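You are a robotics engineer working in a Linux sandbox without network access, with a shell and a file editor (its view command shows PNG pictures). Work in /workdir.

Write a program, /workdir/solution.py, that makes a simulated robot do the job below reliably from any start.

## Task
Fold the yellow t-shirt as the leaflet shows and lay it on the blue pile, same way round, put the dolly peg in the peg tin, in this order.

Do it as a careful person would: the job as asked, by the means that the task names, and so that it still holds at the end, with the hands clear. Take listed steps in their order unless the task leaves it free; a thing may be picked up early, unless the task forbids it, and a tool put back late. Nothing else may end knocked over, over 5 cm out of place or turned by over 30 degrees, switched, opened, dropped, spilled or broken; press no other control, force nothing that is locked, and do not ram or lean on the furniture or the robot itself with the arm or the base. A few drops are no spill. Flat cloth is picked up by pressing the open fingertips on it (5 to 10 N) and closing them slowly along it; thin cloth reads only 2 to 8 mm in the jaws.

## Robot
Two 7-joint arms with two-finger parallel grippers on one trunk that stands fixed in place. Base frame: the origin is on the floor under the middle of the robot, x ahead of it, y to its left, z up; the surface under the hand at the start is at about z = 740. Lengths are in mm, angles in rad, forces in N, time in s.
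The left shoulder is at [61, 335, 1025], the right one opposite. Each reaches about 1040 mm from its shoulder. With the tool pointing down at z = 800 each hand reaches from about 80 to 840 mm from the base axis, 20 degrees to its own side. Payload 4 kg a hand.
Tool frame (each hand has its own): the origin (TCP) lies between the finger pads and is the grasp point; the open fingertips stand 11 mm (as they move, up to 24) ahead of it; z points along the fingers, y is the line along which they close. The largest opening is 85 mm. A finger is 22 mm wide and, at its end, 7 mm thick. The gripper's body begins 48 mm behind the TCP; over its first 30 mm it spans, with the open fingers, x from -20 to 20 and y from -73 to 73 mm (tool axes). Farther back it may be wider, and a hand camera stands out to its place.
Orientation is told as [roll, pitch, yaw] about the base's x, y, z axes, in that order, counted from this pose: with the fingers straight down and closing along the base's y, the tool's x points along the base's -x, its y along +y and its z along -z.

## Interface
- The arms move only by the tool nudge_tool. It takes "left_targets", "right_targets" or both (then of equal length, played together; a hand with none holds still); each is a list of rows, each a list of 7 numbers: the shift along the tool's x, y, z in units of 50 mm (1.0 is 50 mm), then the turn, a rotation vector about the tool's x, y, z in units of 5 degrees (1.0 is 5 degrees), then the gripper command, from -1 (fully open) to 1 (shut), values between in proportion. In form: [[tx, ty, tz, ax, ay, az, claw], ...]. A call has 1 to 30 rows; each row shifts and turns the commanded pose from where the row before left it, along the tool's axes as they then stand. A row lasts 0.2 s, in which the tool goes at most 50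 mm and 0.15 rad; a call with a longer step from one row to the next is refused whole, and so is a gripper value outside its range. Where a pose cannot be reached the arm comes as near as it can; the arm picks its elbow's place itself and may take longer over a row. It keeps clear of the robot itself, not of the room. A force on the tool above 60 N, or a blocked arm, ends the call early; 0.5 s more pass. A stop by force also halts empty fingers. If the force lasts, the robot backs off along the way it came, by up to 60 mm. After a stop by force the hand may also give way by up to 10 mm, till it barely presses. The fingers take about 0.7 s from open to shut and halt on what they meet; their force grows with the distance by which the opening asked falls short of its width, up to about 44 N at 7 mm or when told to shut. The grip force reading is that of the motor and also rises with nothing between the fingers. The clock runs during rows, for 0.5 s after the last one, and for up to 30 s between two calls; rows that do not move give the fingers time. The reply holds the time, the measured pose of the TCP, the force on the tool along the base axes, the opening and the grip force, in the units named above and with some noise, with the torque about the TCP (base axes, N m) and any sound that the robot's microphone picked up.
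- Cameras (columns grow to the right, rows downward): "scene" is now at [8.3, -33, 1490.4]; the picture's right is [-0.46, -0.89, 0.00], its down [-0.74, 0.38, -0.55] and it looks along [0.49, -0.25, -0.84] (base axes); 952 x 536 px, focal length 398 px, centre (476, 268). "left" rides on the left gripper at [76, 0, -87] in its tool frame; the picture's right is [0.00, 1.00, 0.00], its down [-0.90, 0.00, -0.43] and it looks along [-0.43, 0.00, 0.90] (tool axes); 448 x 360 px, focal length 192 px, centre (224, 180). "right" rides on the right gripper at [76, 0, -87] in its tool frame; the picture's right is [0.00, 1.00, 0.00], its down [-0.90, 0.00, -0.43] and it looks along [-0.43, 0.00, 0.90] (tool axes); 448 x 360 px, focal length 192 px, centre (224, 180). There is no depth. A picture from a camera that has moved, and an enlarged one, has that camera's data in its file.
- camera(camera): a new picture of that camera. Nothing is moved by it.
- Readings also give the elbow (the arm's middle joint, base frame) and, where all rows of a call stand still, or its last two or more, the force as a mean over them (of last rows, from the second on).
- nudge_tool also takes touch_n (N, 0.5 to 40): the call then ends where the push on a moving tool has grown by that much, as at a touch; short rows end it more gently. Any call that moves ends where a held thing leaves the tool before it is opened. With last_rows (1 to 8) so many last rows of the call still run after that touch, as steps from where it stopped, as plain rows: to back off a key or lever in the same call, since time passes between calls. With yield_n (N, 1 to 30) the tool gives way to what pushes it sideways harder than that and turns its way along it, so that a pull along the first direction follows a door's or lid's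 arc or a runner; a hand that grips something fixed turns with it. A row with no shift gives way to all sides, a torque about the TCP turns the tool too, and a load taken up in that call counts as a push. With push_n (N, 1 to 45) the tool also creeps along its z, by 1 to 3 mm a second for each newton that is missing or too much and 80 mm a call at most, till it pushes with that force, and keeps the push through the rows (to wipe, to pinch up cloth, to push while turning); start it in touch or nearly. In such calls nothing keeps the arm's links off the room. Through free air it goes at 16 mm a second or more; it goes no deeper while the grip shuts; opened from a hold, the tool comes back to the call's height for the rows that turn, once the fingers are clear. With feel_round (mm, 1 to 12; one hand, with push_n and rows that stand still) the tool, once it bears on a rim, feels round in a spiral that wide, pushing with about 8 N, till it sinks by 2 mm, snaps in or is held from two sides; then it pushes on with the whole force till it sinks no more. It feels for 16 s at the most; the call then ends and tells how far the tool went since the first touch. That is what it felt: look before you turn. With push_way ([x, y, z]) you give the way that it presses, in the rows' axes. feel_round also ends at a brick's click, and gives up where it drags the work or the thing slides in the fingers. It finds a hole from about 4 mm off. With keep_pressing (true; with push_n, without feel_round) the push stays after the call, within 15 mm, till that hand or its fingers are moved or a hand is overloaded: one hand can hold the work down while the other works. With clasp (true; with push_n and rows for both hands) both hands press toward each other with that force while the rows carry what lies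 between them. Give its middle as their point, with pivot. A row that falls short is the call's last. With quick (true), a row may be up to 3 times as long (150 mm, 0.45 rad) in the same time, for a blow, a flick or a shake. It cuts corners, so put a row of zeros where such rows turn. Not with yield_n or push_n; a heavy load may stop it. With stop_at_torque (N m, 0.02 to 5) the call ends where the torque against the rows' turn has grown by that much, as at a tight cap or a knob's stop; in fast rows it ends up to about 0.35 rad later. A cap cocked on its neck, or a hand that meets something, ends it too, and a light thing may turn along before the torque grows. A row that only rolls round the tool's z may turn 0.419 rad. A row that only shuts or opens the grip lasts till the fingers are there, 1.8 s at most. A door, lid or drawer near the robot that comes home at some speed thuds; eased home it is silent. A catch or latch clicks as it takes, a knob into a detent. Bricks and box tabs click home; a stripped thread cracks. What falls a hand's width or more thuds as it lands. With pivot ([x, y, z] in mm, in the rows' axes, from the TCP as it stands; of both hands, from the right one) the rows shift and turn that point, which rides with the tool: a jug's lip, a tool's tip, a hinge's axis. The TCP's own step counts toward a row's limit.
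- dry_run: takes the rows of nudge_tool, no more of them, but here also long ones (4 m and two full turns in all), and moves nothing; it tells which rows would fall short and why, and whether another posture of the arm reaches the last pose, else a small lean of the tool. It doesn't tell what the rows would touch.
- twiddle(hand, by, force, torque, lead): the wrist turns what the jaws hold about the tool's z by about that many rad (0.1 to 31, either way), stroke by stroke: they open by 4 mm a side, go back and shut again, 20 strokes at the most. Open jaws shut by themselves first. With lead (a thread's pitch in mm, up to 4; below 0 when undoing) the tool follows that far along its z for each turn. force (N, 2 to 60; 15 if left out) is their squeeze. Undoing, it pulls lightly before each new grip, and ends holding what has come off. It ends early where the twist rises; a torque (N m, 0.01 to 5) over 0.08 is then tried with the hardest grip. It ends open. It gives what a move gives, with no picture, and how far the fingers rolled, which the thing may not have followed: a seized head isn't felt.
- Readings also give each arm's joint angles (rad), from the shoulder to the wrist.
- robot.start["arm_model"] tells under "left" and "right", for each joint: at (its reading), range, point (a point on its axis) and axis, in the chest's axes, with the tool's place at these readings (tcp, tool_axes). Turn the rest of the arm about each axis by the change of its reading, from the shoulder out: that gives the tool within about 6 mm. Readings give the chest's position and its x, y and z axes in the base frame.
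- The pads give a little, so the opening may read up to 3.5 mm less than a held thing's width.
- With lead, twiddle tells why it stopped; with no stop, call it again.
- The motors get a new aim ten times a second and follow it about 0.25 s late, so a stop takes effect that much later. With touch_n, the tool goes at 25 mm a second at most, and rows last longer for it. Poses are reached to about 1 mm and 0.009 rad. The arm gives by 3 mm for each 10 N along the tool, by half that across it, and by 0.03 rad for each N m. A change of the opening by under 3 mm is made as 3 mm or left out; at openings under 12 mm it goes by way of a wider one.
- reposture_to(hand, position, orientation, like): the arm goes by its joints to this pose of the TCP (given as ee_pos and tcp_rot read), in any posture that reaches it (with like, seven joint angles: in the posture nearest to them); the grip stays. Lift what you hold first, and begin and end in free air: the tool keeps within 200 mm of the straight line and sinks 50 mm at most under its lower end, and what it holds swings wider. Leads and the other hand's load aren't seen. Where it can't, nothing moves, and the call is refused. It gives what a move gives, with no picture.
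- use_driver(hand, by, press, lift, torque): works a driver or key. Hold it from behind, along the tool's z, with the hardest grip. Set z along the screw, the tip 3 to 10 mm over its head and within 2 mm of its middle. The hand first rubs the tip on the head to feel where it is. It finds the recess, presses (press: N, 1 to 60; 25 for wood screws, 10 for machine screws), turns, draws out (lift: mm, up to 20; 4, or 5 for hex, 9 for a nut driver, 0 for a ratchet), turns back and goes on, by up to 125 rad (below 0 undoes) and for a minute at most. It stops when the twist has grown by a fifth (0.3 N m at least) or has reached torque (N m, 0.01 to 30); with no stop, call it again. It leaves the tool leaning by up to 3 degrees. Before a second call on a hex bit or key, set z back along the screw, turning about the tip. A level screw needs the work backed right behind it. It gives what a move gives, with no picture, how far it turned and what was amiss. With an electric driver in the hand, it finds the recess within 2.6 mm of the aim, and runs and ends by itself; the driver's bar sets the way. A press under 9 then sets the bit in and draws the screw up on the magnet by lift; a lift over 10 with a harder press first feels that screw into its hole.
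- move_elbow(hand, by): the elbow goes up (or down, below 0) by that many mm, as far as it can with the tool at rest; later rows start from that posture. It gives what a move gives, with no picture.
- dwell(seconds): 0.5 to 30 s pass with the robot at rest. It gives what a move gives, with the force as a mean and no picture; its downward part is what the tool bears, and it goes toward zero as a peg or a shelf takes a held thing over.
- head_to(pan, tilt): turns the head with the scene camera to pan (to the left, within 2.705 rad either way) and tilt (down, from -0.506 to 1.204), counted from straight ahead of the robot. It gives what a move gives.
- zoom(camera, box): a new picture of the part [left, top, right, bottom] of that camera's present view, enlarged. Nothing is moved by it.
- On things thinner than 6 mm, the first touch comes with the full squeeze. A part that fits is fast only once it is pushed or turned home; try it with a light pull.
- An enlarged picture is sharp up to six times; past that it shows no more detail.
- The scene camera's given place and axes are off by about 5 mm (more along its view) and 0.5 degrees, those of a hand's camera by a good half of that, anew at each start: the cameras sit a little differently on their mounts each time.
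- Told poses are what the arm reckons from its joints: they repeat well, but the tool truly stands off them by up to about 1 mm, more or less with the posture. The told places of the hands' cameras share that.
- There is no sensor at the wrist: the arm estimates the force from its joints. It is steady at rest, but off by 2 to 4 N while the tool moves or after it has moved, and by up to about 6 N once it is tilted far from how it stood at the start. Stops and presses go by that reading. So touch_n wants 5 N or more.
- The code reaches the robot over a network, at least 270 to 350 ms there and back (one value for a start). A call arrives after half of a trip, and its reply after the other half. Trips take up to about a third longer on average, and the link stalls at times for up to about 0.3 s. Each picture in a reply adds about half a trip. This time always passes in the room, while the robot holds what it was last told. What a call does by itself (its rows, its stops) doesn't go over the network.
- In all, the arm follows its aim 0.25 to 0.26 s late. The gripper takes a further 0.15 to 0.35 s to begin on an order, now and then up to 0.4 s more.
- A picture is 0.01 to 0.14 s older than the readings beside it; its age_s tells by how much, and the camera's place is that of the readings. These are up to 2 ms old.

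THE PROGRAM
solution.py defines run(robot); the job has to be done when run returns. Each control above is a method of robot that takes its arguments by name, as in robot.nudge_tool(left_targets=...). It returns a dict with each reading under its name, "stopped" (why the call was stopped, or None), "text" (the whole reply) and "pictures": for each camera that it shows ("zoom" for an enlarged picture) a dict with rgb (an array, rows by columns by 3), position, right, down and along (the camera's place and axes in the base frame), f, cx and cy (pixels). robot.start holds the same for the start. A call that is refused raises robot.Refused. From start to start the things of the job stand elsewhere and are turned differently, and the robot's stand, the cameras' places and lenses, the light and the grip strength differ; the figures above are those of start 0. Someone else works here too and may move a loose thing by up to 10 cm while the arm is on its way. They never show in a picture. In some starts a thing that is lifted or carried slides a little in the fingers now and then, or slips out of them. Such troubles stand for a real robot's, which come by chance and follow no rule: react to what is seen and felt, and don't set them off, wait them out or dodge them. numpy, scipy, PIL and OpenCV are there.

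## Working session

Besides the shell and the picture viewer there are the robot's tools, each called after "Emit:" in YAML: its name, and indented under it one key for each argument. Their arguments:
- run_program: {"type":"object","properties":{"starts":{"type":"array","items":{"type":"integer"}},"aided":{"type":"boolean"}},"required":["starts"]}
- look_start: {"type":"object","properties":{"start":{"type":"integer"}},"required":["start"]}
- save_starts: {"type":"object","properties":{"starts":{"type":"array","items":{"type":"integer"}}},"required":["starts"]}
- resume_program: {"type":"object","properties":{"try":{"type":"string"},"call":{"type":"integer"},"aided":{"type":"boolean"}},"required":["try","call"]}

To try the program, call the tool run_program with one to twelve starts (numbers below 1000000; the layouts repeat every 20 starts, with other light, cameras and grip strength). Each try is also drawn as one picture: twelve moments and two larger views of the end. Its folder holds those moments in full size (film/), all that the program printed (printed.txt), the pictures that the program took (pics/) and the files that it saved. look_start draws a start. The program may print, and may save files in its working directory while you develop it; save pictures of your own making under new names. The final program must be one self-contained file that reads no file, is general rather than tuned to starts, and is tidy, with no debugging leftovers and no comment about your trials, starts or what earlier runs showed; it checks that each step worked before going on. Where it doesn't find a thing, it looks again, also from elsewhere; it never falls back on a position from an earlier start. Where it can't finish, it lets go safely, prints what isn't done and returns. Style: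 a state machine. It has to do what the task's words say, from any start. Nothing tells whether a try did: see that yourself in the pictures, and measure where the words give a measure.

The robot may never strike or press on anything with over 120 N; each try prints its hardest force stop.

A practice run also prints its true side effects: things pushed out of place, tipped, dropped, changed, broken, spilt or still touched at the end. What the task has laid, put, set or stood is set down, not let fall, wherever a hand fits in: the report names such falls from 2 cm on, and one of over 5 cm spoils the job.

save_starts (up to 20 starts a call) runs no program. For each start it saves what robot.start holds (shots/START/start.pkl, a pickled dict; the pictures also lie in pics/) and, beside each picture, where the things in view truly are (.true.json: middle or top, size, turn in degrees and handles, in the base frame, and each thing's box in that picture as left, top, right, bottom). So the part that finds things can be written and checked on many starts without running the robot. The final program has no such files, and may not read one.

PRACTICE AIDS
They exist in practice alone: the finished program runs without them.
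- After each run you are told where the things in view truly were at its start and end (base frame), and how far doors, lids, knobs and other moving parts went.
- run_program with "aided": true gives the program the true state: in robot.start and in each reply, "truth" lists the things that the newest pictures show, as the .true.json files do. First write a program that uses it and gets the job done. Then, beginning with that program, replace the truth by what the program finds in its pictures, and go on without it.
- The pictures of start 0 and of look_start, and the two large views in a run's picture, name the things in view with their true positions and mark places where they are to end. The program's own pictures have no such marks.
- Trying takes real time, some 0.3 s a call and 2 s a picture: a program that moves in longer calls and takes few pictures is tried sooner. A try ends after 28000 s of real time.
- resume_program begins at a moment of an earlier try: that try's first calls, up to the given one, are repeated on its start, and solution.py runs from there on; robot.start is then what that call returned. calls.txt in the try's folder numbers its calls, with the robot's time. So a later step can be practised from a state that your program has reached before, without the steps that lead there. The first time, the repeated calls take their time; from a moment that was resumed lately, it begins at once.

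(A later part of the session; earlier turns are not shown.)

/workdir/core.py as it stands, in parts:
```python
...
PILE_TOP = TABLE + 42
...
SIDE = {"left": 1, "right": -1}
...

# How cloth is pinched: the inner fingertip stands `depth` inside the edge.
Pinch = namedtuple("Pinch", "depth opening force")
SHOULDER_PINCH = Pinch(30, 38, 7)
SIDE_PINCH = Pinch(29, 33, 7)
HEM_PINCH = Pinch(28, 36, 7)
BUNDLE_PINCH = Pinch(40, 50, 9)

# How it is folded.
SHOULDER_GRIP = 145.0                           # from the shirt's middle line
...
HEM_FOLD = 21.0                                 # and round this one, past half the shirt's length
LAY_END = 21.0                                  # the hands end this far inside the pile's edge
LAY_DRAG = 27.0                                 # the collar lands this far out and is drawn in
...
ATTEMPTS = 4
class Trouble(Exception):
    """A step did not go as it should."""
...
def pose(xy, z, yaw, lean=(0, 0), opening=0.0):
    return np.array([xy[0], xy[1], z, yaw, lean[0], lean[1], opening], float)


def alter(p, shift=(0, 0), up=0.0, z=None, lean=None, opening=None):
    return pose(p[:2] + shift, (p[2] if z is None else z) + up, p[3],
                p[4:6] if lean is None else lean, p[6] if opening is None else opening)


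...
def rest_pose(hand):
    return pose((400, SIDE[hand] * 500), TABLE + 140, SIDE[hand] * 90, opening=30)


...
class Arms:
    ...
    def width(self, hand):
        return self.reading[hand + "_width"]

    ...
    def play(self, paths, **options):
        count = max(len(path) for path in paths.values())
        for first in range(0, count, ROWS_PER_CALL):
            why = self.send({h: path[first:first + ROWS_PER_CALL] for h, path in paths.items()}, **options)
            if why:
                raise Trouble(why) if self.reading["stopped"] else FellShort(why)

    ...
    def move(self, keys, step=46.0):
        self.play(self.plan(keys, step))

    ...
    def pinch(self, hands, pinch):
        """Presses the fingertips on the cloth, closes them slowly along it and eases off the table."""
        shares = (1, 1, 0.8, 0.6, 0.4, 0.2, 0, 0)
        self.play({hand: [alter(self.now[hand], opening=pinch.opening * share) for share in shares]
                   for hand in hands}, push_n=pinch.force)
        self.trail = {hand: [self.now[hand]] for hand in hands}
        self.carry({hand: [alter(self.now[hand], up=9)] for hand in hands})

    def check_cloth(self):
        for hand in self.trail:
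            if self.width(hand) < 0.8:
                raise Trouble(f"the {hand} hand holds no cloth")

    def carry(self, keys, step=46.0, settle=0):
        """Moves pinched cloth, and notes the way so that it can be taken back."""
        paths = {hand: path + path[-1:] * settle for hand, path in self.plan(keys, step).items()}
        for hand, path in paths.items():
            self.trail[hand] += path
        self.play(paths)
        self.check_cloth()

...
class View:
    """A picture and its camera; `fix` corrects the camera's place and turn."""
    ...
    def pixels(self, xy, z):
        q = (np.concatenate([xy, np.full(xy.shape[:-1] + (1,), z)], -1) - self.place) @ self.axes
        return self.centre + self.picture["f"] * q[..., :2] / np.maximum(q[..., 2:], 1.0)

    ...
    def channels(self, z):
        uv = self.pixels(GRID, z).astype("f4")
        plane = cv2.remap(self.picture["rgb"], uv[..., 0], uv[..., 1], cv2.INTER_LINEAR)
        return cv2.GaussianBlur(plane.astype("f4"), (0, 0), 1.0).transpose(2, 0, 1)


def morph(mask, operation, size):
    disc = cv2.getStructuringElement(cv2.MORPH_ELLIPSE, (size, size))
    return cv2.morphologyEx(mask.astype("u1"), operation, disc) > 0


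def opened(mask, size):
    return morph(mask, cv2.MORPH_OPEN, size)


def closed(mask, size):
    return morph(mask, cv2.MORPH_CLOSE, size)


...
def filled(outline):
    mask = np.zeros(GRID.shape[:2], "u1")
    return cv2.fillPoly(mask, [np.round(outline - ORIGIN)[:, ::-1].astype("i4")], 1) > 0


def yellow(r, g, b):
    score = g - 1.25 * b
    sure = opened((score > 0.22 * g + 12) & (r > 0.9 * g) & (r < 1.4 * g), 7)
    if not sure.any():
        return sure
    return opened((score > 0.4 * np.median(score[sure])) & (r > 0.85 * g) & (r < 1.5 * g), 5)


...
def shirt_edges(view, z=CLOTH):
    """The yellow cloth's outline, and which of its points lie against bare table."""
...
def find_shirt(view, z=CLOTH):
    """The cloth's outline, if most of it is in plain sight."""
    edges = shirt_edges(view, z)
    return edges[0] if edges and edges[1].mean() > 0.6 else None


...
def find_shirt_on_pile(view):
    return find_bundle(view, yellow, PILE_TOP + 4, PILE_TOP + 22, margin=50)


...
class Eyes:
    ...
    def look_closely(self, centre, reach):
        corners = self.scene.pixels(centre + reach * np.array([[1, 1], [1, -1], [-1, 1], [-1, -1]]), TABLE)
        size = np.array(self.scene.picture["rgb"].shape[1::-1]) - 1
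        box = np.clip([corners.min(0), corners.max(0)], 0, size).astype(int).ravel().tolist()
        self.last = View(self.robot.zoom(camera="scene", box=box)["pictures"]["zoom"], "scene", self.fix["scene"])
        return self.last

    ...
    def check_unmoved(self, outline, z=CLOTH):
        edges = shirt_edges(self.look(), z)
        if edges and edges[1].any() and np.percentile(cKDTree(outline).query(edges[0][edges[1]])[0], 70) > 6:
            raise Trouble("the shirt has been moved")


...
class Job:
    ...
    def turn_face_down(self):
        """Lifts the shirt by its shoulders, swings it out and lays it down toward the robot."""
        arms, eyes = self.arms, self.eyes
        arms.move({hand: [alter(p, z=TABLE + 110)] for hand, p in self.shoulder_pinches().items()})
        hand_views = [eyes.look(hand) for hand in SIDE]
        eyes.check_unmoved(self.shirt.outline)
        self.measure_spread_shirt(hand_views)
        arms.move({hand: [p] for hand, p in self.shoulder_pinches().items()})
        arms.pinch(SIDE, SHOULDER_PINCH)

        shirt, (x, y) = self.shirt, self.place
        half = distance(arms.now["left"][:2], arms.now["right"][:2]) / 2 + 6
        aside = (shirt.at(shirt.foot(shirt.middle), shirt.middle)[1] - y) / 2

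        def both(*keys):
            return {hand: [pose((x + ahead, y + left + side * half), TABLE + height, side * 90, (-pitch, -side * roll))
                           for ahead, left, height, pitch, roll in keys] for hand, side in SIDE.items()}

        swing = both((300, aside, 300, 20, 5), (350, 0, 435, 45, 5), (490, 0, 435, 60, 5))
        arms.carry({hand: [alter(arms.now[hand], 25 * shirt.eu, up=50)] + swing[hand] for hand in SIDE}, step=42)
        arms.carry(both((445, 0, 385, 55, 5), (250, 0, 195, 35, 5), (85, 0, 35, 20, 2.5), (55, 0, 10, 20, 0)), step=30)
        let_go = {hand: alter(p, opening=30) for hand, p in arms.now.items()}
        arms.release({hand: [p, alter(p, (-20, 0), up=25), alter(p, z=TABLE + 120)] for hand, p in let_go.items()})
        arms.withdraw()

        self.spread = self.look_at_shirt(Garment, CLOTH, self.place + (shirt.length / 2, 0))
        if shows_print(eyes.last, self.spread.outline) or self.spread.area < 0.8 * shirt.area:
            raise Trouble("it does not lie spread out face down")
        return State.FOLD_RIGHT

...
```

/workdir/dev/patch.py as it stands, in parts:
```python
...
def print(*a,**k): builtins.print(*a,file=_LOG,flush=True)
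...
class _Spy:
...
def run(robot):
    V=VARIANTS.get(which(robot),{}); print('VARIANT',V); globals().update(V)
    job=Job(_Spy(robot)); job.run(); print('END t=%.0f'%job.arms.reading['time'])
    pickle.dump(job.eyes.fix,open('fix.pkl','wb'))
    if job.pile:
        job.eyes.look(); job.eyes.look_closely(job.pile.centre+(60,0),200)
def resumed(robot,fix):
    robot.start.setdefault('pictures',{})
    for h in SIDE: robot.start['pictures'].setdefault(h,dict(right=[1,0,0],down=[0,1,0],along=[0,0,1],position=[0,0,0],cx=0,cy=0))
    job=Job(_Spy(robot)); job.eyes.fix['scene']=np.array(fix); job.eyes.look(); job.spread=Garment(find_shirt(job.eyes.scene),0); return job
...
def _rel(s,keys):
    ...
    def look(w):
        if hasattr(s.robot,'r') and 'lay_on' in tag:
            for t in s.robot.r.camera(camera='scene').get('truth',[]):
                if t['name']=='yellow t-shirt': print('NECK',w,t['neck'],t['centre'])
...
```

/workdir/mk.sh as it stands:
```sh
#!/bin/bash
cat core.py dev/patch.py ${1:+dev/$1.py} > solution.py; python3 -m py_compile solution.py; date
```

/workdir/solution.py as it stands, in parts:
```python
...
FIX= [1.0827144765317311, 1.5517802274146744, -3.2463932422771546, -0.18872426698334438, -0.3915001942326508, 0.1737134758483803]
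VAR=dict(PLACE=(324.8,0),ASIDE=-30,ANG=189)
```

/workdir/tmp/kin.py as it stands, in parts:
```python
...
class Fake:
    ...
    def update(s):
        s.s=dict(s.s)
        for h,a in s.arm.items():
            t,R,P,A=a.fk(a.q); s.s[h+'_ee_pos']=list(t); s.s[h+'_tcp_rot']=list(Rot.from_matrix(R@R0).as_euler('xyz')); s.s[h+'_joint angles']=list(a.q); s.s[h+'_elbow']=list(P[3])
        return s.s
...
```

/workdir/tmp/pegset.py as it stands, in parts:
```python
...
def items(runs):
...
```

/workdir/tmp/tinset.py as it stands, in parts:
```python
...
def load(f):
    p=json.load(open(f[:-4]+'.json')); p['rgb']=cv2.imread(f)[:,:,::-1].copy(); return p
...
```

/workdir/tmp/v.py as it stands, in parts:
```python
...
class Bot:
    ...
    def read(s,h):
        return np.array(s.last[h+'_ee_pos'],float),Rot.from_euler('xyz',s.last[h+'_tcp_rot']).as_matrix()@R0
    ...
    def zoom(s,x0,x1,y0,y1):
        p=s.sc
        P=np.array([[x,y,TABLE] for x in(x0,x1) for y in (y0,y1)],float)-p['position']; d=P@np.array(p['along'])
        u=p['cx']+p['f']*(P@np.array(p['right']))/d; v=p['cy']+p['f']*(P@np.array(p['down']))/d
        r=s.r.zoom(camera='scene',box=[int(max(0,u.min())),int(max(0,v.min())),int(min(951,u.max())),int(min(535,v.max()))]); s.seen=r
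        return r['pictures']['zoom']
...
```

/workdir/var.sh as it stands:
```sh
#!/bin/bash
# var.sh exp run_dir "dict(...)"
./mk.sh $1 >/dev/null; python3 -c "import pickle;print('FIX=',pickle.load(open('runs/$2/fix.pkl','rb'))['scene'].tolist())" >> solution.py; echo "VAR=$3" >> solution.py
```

View /workdir/tmp/a.png

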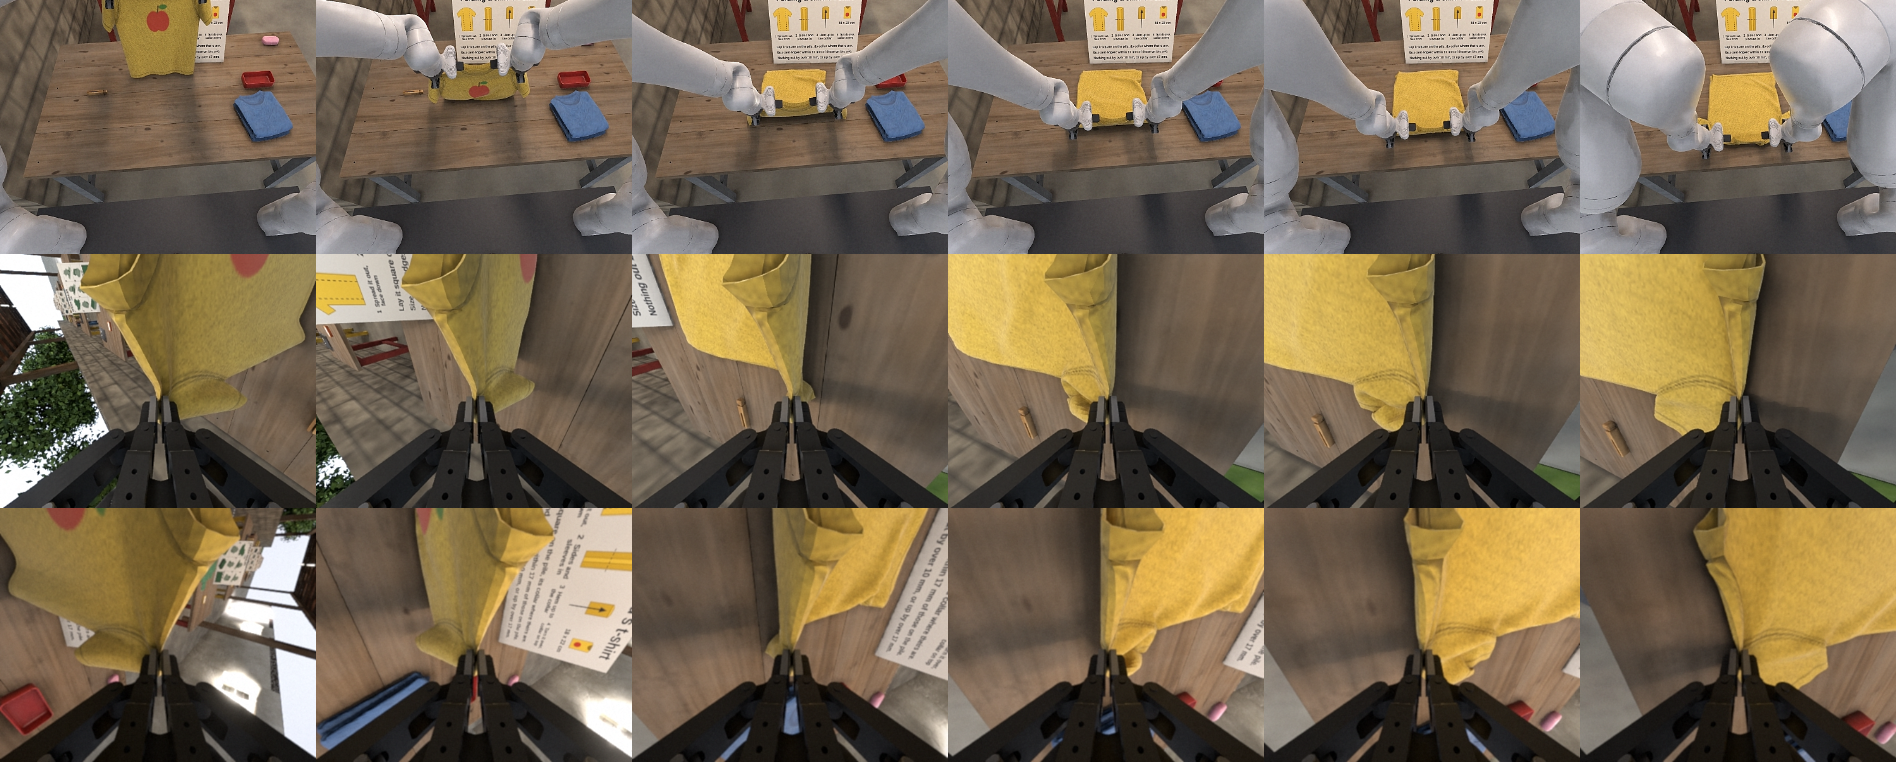

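View /workdir/tmp/leaf.png

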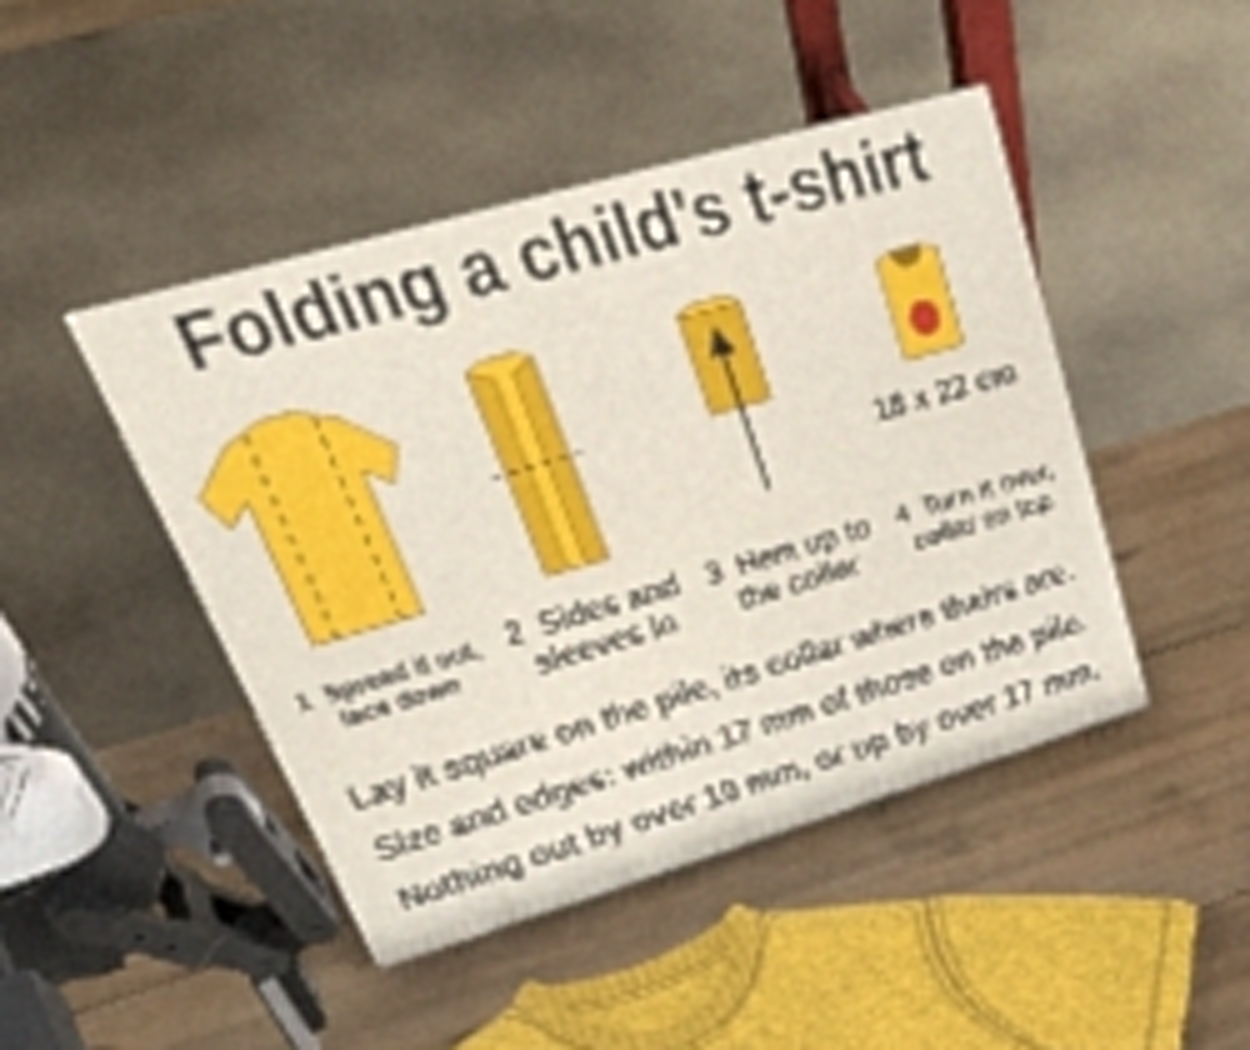

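```bash
cd /workdir && grep "TRUTH {'name': 'yellow" runs/021_start102/log.txt | tail -1; grep "TRUTH {'name': 'yellow" runs/021_start116/log.txt | tail -1; python3 -c "
import json
for t in json.load(open('shots/2/pics/000_scene.true.json'))['things']: print(t)" | cut -c1-330
```

```text
TRUTH {'name': 'yellow t-shirt', 'centre': [353.0, -362.0, 795.0], 'corners': [[438.0, -470.0, 788.0], [479.0, -300.0, 789.0], [274.0, -262.0, 800.0], [246.0, -422.0, 799.0]], 'top_z': 814.0, 'own_corners': [[438.0, -339.0, 796.0], [428.0, -419.0, 789.0], [397.0, -326.0, 801.0], [367.0, -410.0, 794.0]], 'lies_open': 0.27, 'neck': [461.0, -386.0, 783.0]}
TRUTH {'name': 'yellow t-shirt', 'centre': [347.0, -465.0, 797.0], 'corners': [[423.0, -583.0, 793.0], [481.0, -405.0, 797.0], [274.0, -361.0, 797.0], [238.0, -526.0, 798.0]], 'top_z': 827.0, 'own_corners': [[437.0, -419.0, 786.0], [408.0, -509.0, 789.0], [394.0, -465.0, 798.0], [370.0, -509.0, 804.0]], 'lies_open': 0.28, 'neck': [462.0, -489.0, 783.0]}
{'name': 'yellow t-shirt', 'centre': [435.0, 1.0, 742.0], 'corners': [[209.0, -172.0, 742.0], [557.0, -248.0, 743.0], [542.0, 257.0, 743.0], [199.0, 161.0, 742.0]], 'top_z': 748.0, 'own_corners': [[199.0, 161.0, 742.0], [209.0, -172.0, 742.0], [557.0, -248.0, 743.0], [542.0, 257.0, 743.0]], 'lies_open': 1.0, 'neck': [638.0, 7.0,
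{'name': 'dolly peg', 'centre': [455.0, 287.0, 748.0], 'size': [92.0, 16.0, 16.0], 'yaw': -177.0, 'tilt': 0, 'foot_top_z': [740.0, 756.0], 'box': [342, 237, 351, 272]}
{'name': 'peg tin', 'top': [565.0, -400.0, 744.0], 'size': [134.0, 69.0], 'yaw': -90.0}
{'name': 'folded blue t-shirt', 'centre': [368.0, -362.0, 771.0], 'size': [189.0, 229.0, 21.0], 'yaw': -99.0, 'tilt': 0, 'foot_top_z': [761.0, 782.0], 'box': [578, 223, 662, 309]}
{'name': 'folded blue t-shirt', 'centre': [366.0, -363.0, 750.0], 'size': [189.0, 229.0, 21.0], 'yaw': -102.0, 'tilt': 0, 'foot_top_z': [738.0, 762.0], 'box': [575, 233, 654, 316]}
{'name': 'peg tin', 'centre': [565.0, -400.0, 757.0], 'size': [140.0, 75.0, 35.0], 'yaw': -90.0, 'tilt': 0, 'foot_top_z': [740.0, 775.0], 'box': [581, 182, 643, 215]}
{'name': 'leaflet', 'centre': [810.0, -109.0, 873.0], 'size': [420.0, 193.0, 265.0], 'yaw': -86.0, 'tilt': 0, 'foot_top_z': [740.0, 1005.0], 'box': [404, 33, 574, 176]}
```

```bash
cd /workdir && cat > tmp/tops.py <<'EOF'
import sys,glob,re,numpy as np
for run in sys.argv[1:]:
  for d in sorted(glob.glob(f'runs/{run}_start*')):
    t=open(d+'/log.txt').read(); o=d[5:].replace('_start',' ')
    for part in t.split('STATE ')[1:]:
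        if not part.startswith(('TURN','FOLD','CHECK')): continue
        m=re.findall(r"TRUTH (\{'name': 'yellow.*)",part)
        if m: T=eval(m[-1]); o+=' %s %d'%(part.split()[0][-4:].lower(),T['top_z']-(782 if part[0]=='C' else 740))
    print(o,'centre',T['centre'][2]-782)
EOF
python3 tmp/tops.py 015 020 021
```

```text
015 61 down 23 ight 26 left 42 _hem 38 pile 34 centre 13.0
015 66 down 21 ight 38 left 40 _hem 42 pile 36 centre 14.0
015 67 down 24 ight 30 left 40 _hem 39 pile 40 centre 15.0
015 68 down 14 ight 34 left 36 left 36 left 36 left 36 centre -33.0
015 70 down 21 ight 25 left 33 _hem 40 pile 35 centre 14.0
015 71 down 17 ight 30 left 38 _hem 38 pile 38 centre 14.0
015 72 down 25 ight 25 left 45 _hem 40 pile 35 centre 14.0
015 74 down 17 ight 25 left 34 _hem 32 pile 35 centre 11.0
015 76 down 32 ight 33 left 38 _hem 37 pile 36 centre 13.0
015 77 down 20 ight 28 left 43 _hem 41 pile 37 centre 13.0
015 78 down 19 ight 27 left 35 _hem 39 pile 32 centre 13.0
015 79 down 21 ight 28 left 29 _hem 39 pile 38 centre 15.0
020 80 down 20 ight 30 left 35 _hem 40 pile 31 centre 11.0
020 81 down 17 ight 31 left 39 _hem 35 pile 35 centre 14.0
020 83 down 17 ight 26 left 37 _hem 38 pile 33 centre 13.0
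020 85 down 17 ight 30 left 38 _hem 35 pile 32 centre 12.0
020 86 down 20 ight 41 left 36 _hem 36 pile 37 centre 13.0
020 88 down 18 ight 32 left 41 _hem 37 pile 37 centre 13.0
020 89 down 22 ight 31 left 34 _hem 42 pile 35 centre 13.0
020 93 down 21 ight 31 left 33 _hem 42 pile 37 centre 12.0
020 94 down 21 ight 29 left 31 _hem 40 centre -29.0
020 95 down 16 ight 29 left 33 _hem 42 pile 35 centre 14.0
020 96 down 17 ight 36 left 41 _hem 37 pile 32 centre 11.0
020 98 down 17 ight 29 left 32 _hem 36 pile 32 centre 12.0
021 100 down 23 ight 32 left 39 _hem 39 pile 34 centre 13.0
021 102 down 20 ight 31 left 38 _hem 42 pile 32 centre 13.0
021 104 down 28 ight 43 left 44 _hem 43 pile 40 centre 15.0
021 106 down 23 ight 42 left 39 _hem 37 pile 35 centre 13.0
021 107 down 19 ight 27 left 38 _hem 44 pile 33 centre 14.0
021 110 down 18 ight 35 left 36 _hem 35 pile 32 centre 12.0
021 111 down 32 ight 32 left 39 _hem 43 pile 41 centre 14.0
021 112 down 22 ight 39 left 44 _hem 40 pile 41 centre 15.0
021 113 down 22 ight 33 left 33 left 33 left 33 left 33 centre -37.0
021 114 down 25 ight 31 left 36 _hem 35 pile 37 centre 13.0
021 116 down 24 ight 34 ight 34 left 36 _hem 41 pile 45 centre 15.0
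021 119 down 23 ight 32 left 45 _hem 38 pile 38 centre 14.0
```

View /workdir/runs/021_start112/film.png

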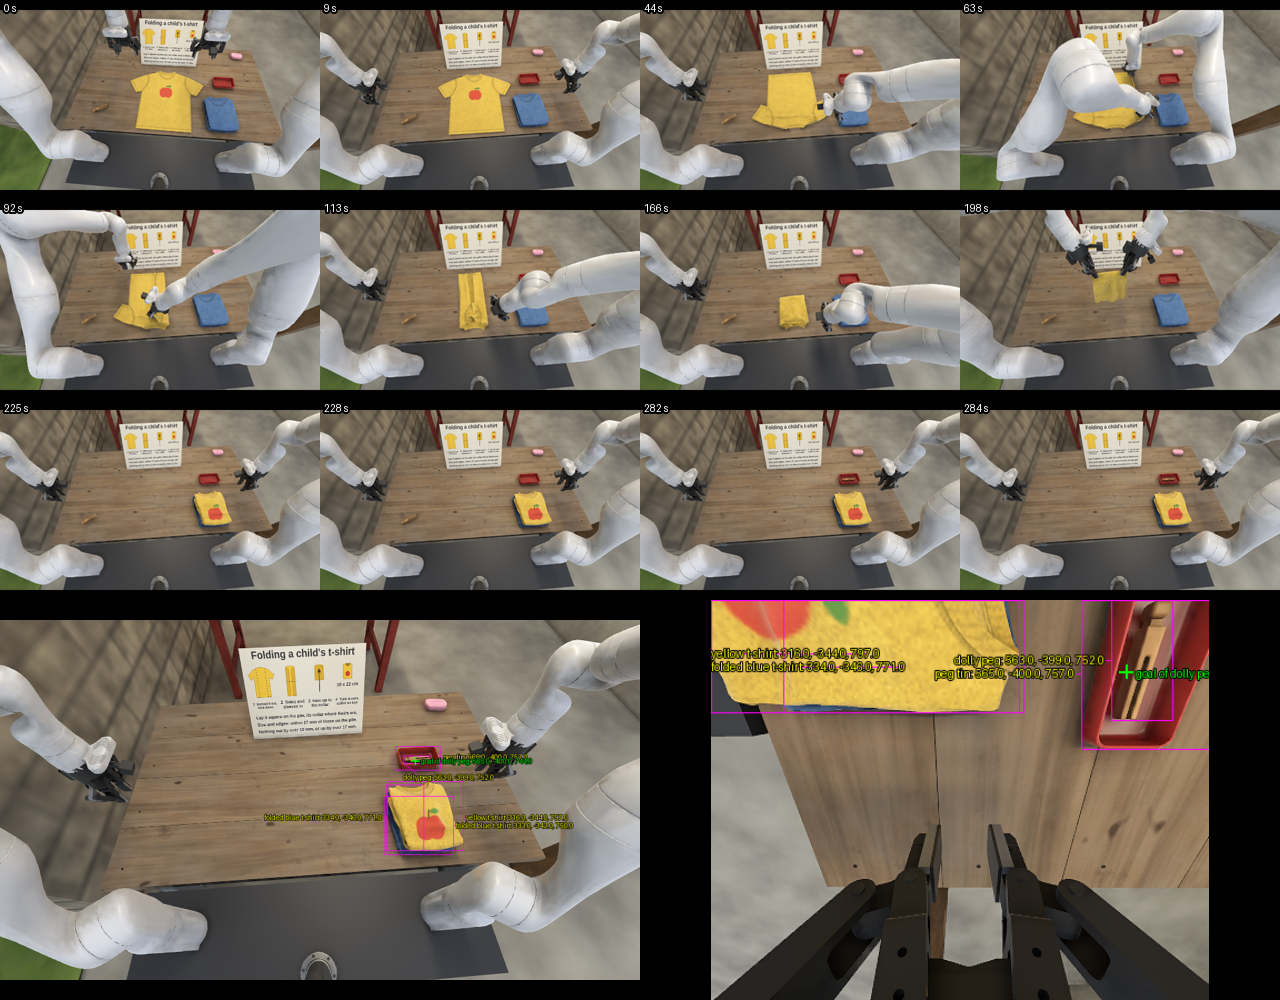

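```bash
cd /workdir && cat >> dev/patch.py <<'EOF'
def scan(job,centre,z=PILE_TOP,hand='right'):
    arms=job.arms; V=[]; s=SIDE[hand]
    for d in((0,0),(60,0),(0,60),(-60,0),(0,-60)):
        arms.move({hand:[pose(centre+d+np.array([0,-s*20]),z+135,s*90,opening=85)]*3}); V.append(job.eyes.look(hand).picture)
    arms.move({hand:[alter(rest_pose(hand),up=40)]})
    import glob; pickle.dump((centre,z,V),open('scan%d.pkl'%len(glob.glob('scan*.pkl')),'wb'))
EOF
sed -i "s/if hasattr(s.robot,'r') and 'lay_on' in tag/if isinstance(s.robot,_Spy) and type(s.robot.r).__name__!='Fake' and 'lay_on' in tag/" dev/patch.py
cat > dev/s1.py <<'EOF'
def run(robot):
    globals().update(VAR); job=resumed(robot,FIX); b=find_shirt_on_pile(job.eyes.scene); scan(job,b.centre)
EOF
cat > tmp/hm.py <<'EOF'
# height maps from scans
import sys,glob,pickle,cv2,numpy as np
sys.path.insert(0,'/workdir'); import core as C
def height(f):
    c,z0,V=pickle.load(open(f,'rb')); V=[C.View(p,'right') for p in V]
    G=np.stack(np.mgrid[150:-150:-1,135:-135:-1],-1)+np.array(c); zs=np.arange(-4,56,1.); sc=[];ye=[]
    B=lambda a,s:cv2.GaussianBlur(a,(0,0),s)
    for z in zs:
        I=[];M=[]
        for v in V:
            uv=v.pixels(G,z0+z).astype('f4'); im=cv2.remap(v.picture['rgb'].astype('f4'),uv[...,0],uv[...,1],cv2.INTER_LINEAR)
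            r,g,b=im.transpose(2,0,1); M.append(((r>1.4*b)&(r>50)).astype('f4')); g=np.log(r+g+10); g=B(g,.8)-B(g,4); I.append(g/np.sqrt(B(g*g,4)+1e-5))
        n=sum(I[i]*I[j]*M[i]*M[j] for i in range(5) for j in range(i)); w=sum(M[i]*M[j] for i in range(5) for j in range(i))
        sc.append(B(n,5)/(B(w,5)+2))
    sc=np.array(sc); k=sc.argmax(0); H=cv2.medianBlur(zs[k].astype('f4'),5); q=sc.max(0)
    v=V[0]; P=np.concatenate([G,(z0+H)[...,None]],-1); qq=(P-v.place)@v.axes; uv=(v.centre+v.picture['f']*qq[...,:2]/qq[...,2:]).astype('f4')
    im=cv2.remap(v.picture['rgb'],uv[...,0],uv[...,1],cv2.INTER_LINEAR); r,g,b=im.astype('f4').transpose(2,0,1)
    m=C.opened(C.closed((r>1.9*b)&(r>50),9),15); m=C.morph(m,cv2.MORPH_ERODE,9)&(q>0.2)
    return H,m,im,q
if __name__=='__main__':
    ims=[]
    for f in [x for a in sys.argv[1:] for x in sorted(glob.glob(f'runs/{a}*/scan*.pkl'))]:
        H,m,im,q=height(f); p=np.percentile(H[m],[5,25,50,75,95,99.7]); print(f[5:],'pct',p,'up %.0f'%(p[-1]-p[2]),'q %.2f'%np.median(q[m]))
        col=cv2.applyColorMap(np.clip(H*255/45,0,255).astype('u1'),cv2.COLORMAP_JET)*m[...,None]
        o=np.vstack([im[...,::-1],col]).copy(); cv2.putText(o,f.split('start')[1][:-4],(3,14),0,.5,(255,255,255),1); ims.append(o)
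    while len(ims)>7 and len(ims)%7: ims.append(ims[0]*0)
    cv2.imwrite('tmp/a.png',np.vstack([np.hstack(ims[i:i+7]) for i in range(0,len(ims),7)]))
EOF
./var.sh s1 021_start112 "{}"; tail -3 runs/021_start112/calls.txt runs/021_start116/calls.txt runs/021_start102/calls.txt
```

```text
tail: option used in invalid context -- 3
```

```bash
cd /workdir && for s in 112 116 102; do tail -n 2 runs/021_start$s/calls.txt; done; python3 - <<'EOF'
import pickle
F={k%20:pickle.load(open(f'runs/021_start{k}/fix.pkl','rb')) for k in (112,116,102)}
open('solution.py','a').write('')
print({k:{c:v.round(2).tolist() for c,v in f.items()} for k,f in F.items()})
EOF
```

```text
108 283.1 s camera
109 283.8 s zoom
133 318.1 s camera
134 318.7 s zoom
127 319.7 s camera
128 320.2 s zoom
{12: {'scene': [-3.24, 0.09, 2.59, -0.07, 0.1, -0.44], 'left': [0.44, 0.45, -9.67, -0.24, -0.1, -0.29], 'right': [-0.43, 1.92, 4.49, 0.21, -0.53, 0.06]}, 16: {'scene': [6.17, 6.36, -5.11, 0.81, -0.02, 0.01], 'left': [0.71, -1.67, 1.81, 0.02, -0.36, -0.08], 'right': [0.64, 1.64, -3.34, 0.1, -0.15, 0.26]}, 2: {'scene': [-0.45, -2.26, -0.47, 0.19, 0.44, -0.03], 'left': [-3.3, 3.11, 2.19, -0.03, 0.03, -0.17], 'right': [-0.23, 2.02, 7.07, 0.01, 0.24, -0.14]}}
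```

```bash
cd /workdir && cat > tmp/d6.py <<'EOF'
import sys,glob,re,numpy as np
R=[]
for run in ('020','021'):
  for d in sorted(glob.glob(f'runs/{run}_start*')):
    t=open(d+'/log.txt').read()
    T=eval(re.findall(r"TRUTH (\{'name': 'yellow.*)",t)[0]); c=np.array(T['own_corners'])[:,:2]; n=np.array(T['neck'][:2])
    s=t[t.index('STATE TURN_FACE'):]
    P=re.findall(r'^(\S+) t=.*\n +l \[([^\]]*)\] tip\[([^\]]*)\] F\[([^\]]*)\] w(\S+) g.*\n +r \[([^\]]*)\] tip\[([^\]]*)\] F\[([^\]]*)\] w(\S+) g',s,re.M)
    i=[k for k,p in enumerate(P) if p[0].startswith('pinch')][0]
    eu=n-(c[0]+c[1])/2; eu/=np.linalg.norm(eu); ev=np.array([-eu[1],eu[0]])
    for j,sg,tip in((1,1,c[3]),(5,-1,c[2])):
        p=np.array(P[i][j].split(),float); q=np.array(P[i][j+1].split(),float); q0=np.array(P[i-1][j+1].split(),float); a=np.radians(24); out=np.cos(a)*eu+sg*np.sin(a)*ev
        R.append((float(P[i][j+3]),d[-3:],sg,round((p[:2]-tip)@out,1),round((q0[:2]-tip)@out,1),q0[2],round((q[:2]-tip)@out,1),q[2],P[i][j+2],p[4:6]))
for r in sorted(R,key=lambda r:r[0])[:14]: print(*r)
print(np.percentile([r[3] for r in R],[0,10,50,90,100]))
EOF
python3 tmp/d6.py
```

```text
2.0 104 -1 0.3 0.1 742.8 0.4 742.3 -3.9, 0.7, 7.3 [0. 0.]
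2.3 116 -1 0.1 -0.5 742.5 1.2 742.4 -2.6, 1.9, 7.1 [0. 0.]
2.5 119 1 0.4 0.9 743.3 0.5 742.7 -1.4, -0.6, 7.6 [0. 0.]
3.0 t86 -1 -0.6 -0.5 744.1 -0.9 742.4 -1.6, 2.0, 7.3 [0. 0.]
3.2 t85 1 -0.7 -1.5 742.7 -0.2 742.6 0.5, -1.8, 6.1 [0. 0.]
3.2 t93 1 1.7 1.6 743.2 1.5 742.3 -0.4, -2.0, 7.2 [0. 0.]
3.2 t96 -1 1.0 0.6 744.2 1.8 742.9 1.6, 1.0, 7.6 [0. 0.]
3.2 110 1 -0.0 -0.0 742.2 0.5 742.6 0.9, -0.9, 7.4 [0. 0.]
3.3 104 1 0.1 -0.4 742.7 -0.5 742.5 -0.4, -1.3, 7.1 [0. 0.]
3.3 106 1 0.2 -0.0 743.3 0.0 742.6 -1.6, -1.2, 7.5 [0. 0.]
3.3 106 -1 0.5 1.4 743.0 0.4 742.4 -1.8, -1.9, 7.3 [0. 0.]
3.3 116 1 -0.1 -0.4 743.0 -1.4 742.5 -1.2, -2.1, 6.9 [0. 0.]
3.4 t86 1 -0.6 -0.3 743.1 0.4 743.0 -1.4, -1.6, 7.2 [0. 0.]
3.5 t85 -1 0.0 0.0 744.1 0.0 743.0 -1.4, 2.0, 8.2 [0. 0.]
[-1.3  -0.73  0.2   1.1   1.8 ]
```

```bash
cd /workdir && cp core.py old/core_021.py && python3 - <<'EOF'
s=open('core.py').read()
def rep(a,b):
    global s
    assert s.count(a)==1,(s.count(a),a); s=s.replace(a,b)
rep('''# How cloth is pinched: the inner fingertip stands `depth` inside the edge.
Pinch = namedtuple("Pinch", "depth opening force")
SHOULDER_PINCH = Pinch(30, 38, 7)
SIDE_PINCH = Pinch(29, 33, 7)
HEM_PINCH = Pinch(28, 36, 7)
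BUNDLE_PINCH = Pinch(40, 50, 9)
''','''# How cloth is pinched: the inner fingertip stands `depth` inside the edge.
# Jaws that read less than `thickness` have missed a layer.
Pinch = namedtuple("Pinch", "depth opening force thickness")
SHOULDER_PINCH = Pinch(30, 38, 7, 2.75)
SIDE_PINCH = Pinch(29, 33, 7, 1.5)
HEM_PINCH = Pinch(28, 36, 7, 1.8)
BUNDLE_PINCH = Pinch(40, 50, 9, 5.0)
''')
rep('''        shares = (1, 1, 0.8, 0.6, 0.4, 0.2, 0, 0)
        self.play({hand: [alter(self.now[hand], opening=pinch.opening * share) for share in shares]
                   for hand in hands}, push_n=pinch.force)
        self.trail = {hand: [self.now[hand]] for hand in hands}
        self.carry({hand: [alter(self.now[hand], up=9)] for hand in hands})
''','''        shares = (1, 1, 0.8, 0.6, 0.4, 0.2, 0, 0)
        poses = {hand: self.now[hand] for hand in hands}
        for attempt in range(ATTEMPTS - 1):
            if attempt:
                poses = {hand: alter(p, opening=p[6] + 6) for hand, p in poses.items()}
                self.move({hand: [alter(p, up=6)] * 6 + [p] for hand, p in poses.items()})
            self.play({hand: [alter(p, opening=p[6] * share) for share in shares] for hand, p in poses.items()},
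                      push_n=pinch.force)
            self.move({hand: [alter(p, up=9, opening=0)] for hand, p in poses.items()})
            poses = {hand: p for hand, p in poses.items() if self.width(hand) < pinch.thickness}
            if not poses:
                break
        self.trail = {hand: [self.now[hand]] for hand in hands}
        self.check_cloth()
''')
rep('''        edges = shirt_edges(self.look(), z)
        if edges and edges[1].any() and np.percentile(cKDTree(outline).query(edges[0][edges[1]])[0], 70) > 6:
            raise Trouble("the shirt has been moved")
''','''        """The arms can only hide cloth: where it shows beyond its outline, it has been moved."""
        beyond = yellow(*self.look().channels(z)) & ~morph(filled(outline), cv2.MORPH_DILATE, 13)
        near = morph(filled(outline), cv2.MORPH_DILATE, 41)
        if np.sum(beyond & near) > 600:
            raise Trouble("the shirt has been moved")
''')
rep('''        arms.carry(both((445, 0, 385, 55, 5), (250, 0, 195, 35, 5), (85, 0, 35, 20, 2.5), (55, 0, 10, 20, 0)), step=30)
''','''        arms.carry(both((445, 0, 385, 55, 5), (250, 0, 195, 35, 5), (170, 0, 118, 28, 4)), step=30)
        arms.carry(both((85, 0, 35, 20, 2.5), (55, 0, 10, 20, 0)), step=12)     # slowly, while the sleeves trail out
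''')
rep('LAY_END = 21.0 ','LAY_END = 26.0 ')
open('core.py','w').write(s)
EOF
cat > tmp/cu.py <<'EOF'
# check_unmoved statistic on logged pictures, with and without a made-up shift
import sys,json,pickle,glob,cv2,numpy as np
sys.path.insert(0,'/workdir')
import core as C
def ld(f,fix):
    p=json.load(open(f[:-4]+'.json')); p['rgb']=cv2.imread(f)[...,::-1].copy(); return C.View(p,'scene',fix)
for d in sorted(glob.glob('runs/021_start*')):
    fix=pickle.load(open(d+'/fix.pkl','rb'))['scene']; fs=sorted(glob.glob(d+'/pics/*zoom.png')+glob.glob(d+'/pics/*scene.png')); o=d[-3:]
    for a,b in zip(fs,fs[1:]):
        if 'zoom' in a and 'scene' in b and 2<=int(b[-13:-10])-int(a[-12:-9])<=3:
            z=743; oa=C.find_shirt(ld(a,fix),z)
            if oa is None: continue
            if np.ptp(oa[:,0])<300: z=754; oa=C.find_shirt(ld(a,fix),z)
            Y=C.yellow(*ld(b,fix).channels(z)); r=[]
            for sh in((0,0),(15,0),(-15,0),(0,15),(0,-15),(60,60)):
                F=C.filled(oa+sh); r.append(int(np.sum(Y&~C.morph(F,cv2.MORPH_DILATE,13)&C.morph(F,cv2.MORPH_DILATE,41))))
            o+=' '+str(r)
    print(o)
EOF
python3 tmp/cu.py
```

```text
100 [0, 4242, 4225, 3121, 1190, 10693] [0, 2699, 3049, 1562, 3050, 6252] [0, 1574, 1578, 4144, 4046, 7093] [0, 1379, 1687, 1847, 1866, 4079]
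102 [0, 4503, 4083, 3183, 2130, 10708] [0, 2947, 3128, 2489, 3213, 7271] [0, 1572, 1762, 4226, 4105, 7042] [0, 1440, 1669, 2039, 1950, 4080]
104 [0, 3984, 3267, 2809, 2113, 10102] [0, 2771, 2925, 2069, 3123, 7354] [0, 1368, 1725, 3429, 4095, 6787] [0, 1449, 1762, 1732, 1847, 3980]
106 [0, 4426, 3720, 3037, 2242, 10617] [0, 2903, 2990, 1655, 3278, 5751] [0, 1618, 1716, 3917, 4025, 7131] [0, 1467, 1625, 1842, 1986, 4228]
107 [0, 4364, 4048, 3003, 1382, 10924] [0, 2754, 2821, 1324, 3128, 6215] [0, 1362, 1766, 3938, 3826, 7062] [0, 1340, 1612, 1898, 1889, 4057]
110 [0, 4600, 4177, 3264, 1378, 10837] [0, 2970, 2839, 1207, 3308, 7134] [0, 1539, 1576, 4023, 3976, 7079] [0, 1433, 1500, 1914, 1954, 4210]
111 [0, 3937, 4004, 2988, 1460, 9795] [0, 2081, 2981, 1680, 3408, 5654] [0, 1705, 1832, 4343, 4301, 7345] [0, 1498, 1935, 1867, 2007, 4300]
112 [0, 4566, 3941, 3126, 1837, 10691] [0, 2884, 2973, 2464, 3171, 7226] [0, 1543, 1715, 3567, 4173, 7115] [0, 1408, 1593, 1961, 1852, 4065]
113 [0, 4375, 3858, 3081, 2213, 10972] [0, 2828, 2950, 2092, 3266, 7043] [0, 2832, 2942, 2082, 3254, 6997] [0, 2823, 2956, 2106, 3282, 7072] [0, 2818, 2949, 2111, 3271, 7054]
114 [0, 4389, 3820, 2948, 1456, 10484] [0, 2656, 2821, 1986, 3279, 6756] [0, 1625, 1682, 4048, 4004, 7386] [0, 1367, 1623, 1901, 1834, 4299]
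116 [0, 3778, 3253, 2824, 2227, 9627] [0, 2514, 3025, 1678, 3142, 7127] [0, 1423, 1540, 3588, 3702, 6683] [0, 1211, 1619, 1777, 1793, 3872]
119 [0, 4040, 3558, 2938, 1465, 10177] [0, 2441, 2425, 1703, 3068, 5984] [0, 1426, 1538, 3712, 3654, 6973] [0, 1328, 1542, 1704, 1761, 4088]
```

```bash
cd /workdir && sed -i 's/np.sum(beyond & near) > 600/np.sum(beyond \& near) > 400/' core.py && python3 - <<'EOF'
s=open('dev/patch.py').read()
s=s.replace("        job.eyes.look(); job.eyes.look_closely(job.pile.centre+(60,0),200)\n","        job.eyes.look(); job.eyes.look_closely(job.pile.centre+(60,0),200); scan(job,job.pile.centre); AFTER(job)\n")
s+="def AFTER(job): pass\n"
open('dev/patch.py','w').write(s)
EOF
./mk.sh; grep -n "class Fake" -A3 tmp/*.py | head; timeout 550 python3 tmp/mime.py 2>&1 | tail -25 | cut -c1-200
```

```text
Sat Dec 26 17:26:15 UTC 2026
tmp/fake.py:5:class Fake:
tmp/fake.py-6-    class Refused(Exception): pass
tmp/fake.py-7-    def __init__(s,k):
tmp/fake.py-8-        s.start=pickle.load(open(f'/workdir/shots/{k}/start.pkl','rb'))
--
tmp/kin.py:34:class Fake:
tmp/kin.py-35-    class Refused(Exception): pass
tmp/kin.py-36-    def __init__(s,k):
tmp/kin.py-37-        s.start=pickle.load(open(f'/workdir/shots/{k}/start.pkl','rb'))
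 0 t251 CgLgLgLgPgPn [(87, carry<turn_face_down), (87, move_roughly<release<_rel)] j6 -0.9/-0.9 jmax 2.87 [pitch 20,10 roll 40/15]
 1 t220 LgLgLgPgPn [(71, carry<fold_hem), (71, fold_hem)] j6 -0.8/-0.8 jmax 2.83 [pitch 15,10 roll 35/15]
 2 t251 CgLgLgLgPgPn [(71, carry<fold_hem), (71, fold_hem)] j6 -0.6/-0.7 jmax 2.75 [pitch 15,0 roll 30/20]
 3 t223 LgLgLgPgPn [(84, carry<fold_side<fold_left), (85, carry<fold_side<fold_right)] j6 -1.0/-1.0 jmax 2.74 [pitch 40,10 roll 45/15]
 4 t250 CgLgLgLgPgPn [(71, carry<fold_hem), (71, fold_hem)] j6 -0.7/-0.7 jmax 2.63 [pitch 20,10 roll 40/25]
 5 t251 CgLgLgLgPgPn [(82, carry<turn_face_down), (82, move_roughly<release<_rel)] j6 -0.9/-0.9 jmax 2.68 [pitch 40,10 roll 35/15]
 6 t249 CgLgLgLgPgPn [(67, carry<fold_side<fold_left), (71, carry<fold_hem)] j6 -0.6/-0.5 jmax 2.74 [pitch 15,-10 roll 20/25]
 7 t220 LgLgLgPgPn [(92, carry<turn_face_down), (93, carry<fold_hem)] j6 -0.8/-0.8 jmax 2.70 [pitch 15,10 roll 25/25]
 8 t219 LgLgLgPgPn [(71, carry<fold_hem), (71, fold_hem)] j6 -0.7/-0.7 jmax 2.65 [pitch 15,10 roll 30/20]
 9 t250 CgLgLgLgPgPn [(71, carry<fold_hem), (71, fold_hem)] j6 -0.8/-0.8 jmax 2.61 [pitch 30,10 roll 30/15]
10 t220 LgLgLgPgPn [(91, carry<fold_side<fold_left), (92, carry<turn_face_down)] j6 -0.9/-0.9 jmax 2.77 [pitch 15,10 roll 30/15]
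11 t249 CgLgLgLgPgPn [(91, carry<turn_face_down), (92, carry<lay_on_pile)] j6 -1.0/-0.9 jmax 2.71 [pitch 20,10 roll 35/15]
12 t219 LgLgLgPgPn [(65, carry<lay_on_pile), (65, move_roughly<release<_rel)] j6 -0.6/-0.7 jmax 2.73 [pitch 15,10 roll 20/30]
13 t249 CgLgLgLgPgPn [(71, carry<fold_hem), (71, fold_hem)] j6 -0.5/-0.5 jmax 2.67 [pitch 15,10 roll 20/20]
14 t253 CgLgLgLgPgPn [(94, carry<lay_on_pile), (94, lay_on_pile)] j6 -0.9/-0.9 jmax 2.71 [pitch 50,10 roll 55/15]
15 t221 LgLgLgPgPn [(40, move_roughly<release<_rel), (47, carry<lay_on_pile)] j6 -0.6/-0.7 jmax 2.77 [pitch 15,10 roll 20/15]
16 t220 LgLgLgPgPn [(71, carry<fold_hem), (71, fold_hem)] j6 -0.7/-0.7 jmax 2.59 [pitch 30,10 roll 40/15]
17 t219 LgLgLgPgPn [(71, carry<fold_hem), (71, fold_hem)] j6 -0.6/-0.6 jmax 2.70 [pitch 15,10 roll 30/20]
18 t219 LgLgLgPgPn [(70, move_roughly<release<_rel), (71, carry<fold_hem)] j6 -0.8/-0.8 jmax 2.63 [pitch 15,10 roll 25/20]
19 t221 LgLgLgPgPn [(71, carry<fold_hem), (71, fold_hem)] j6 -0.8/-0.8 jmax 2.62 [pitch 15,10 roll 35/15]
```

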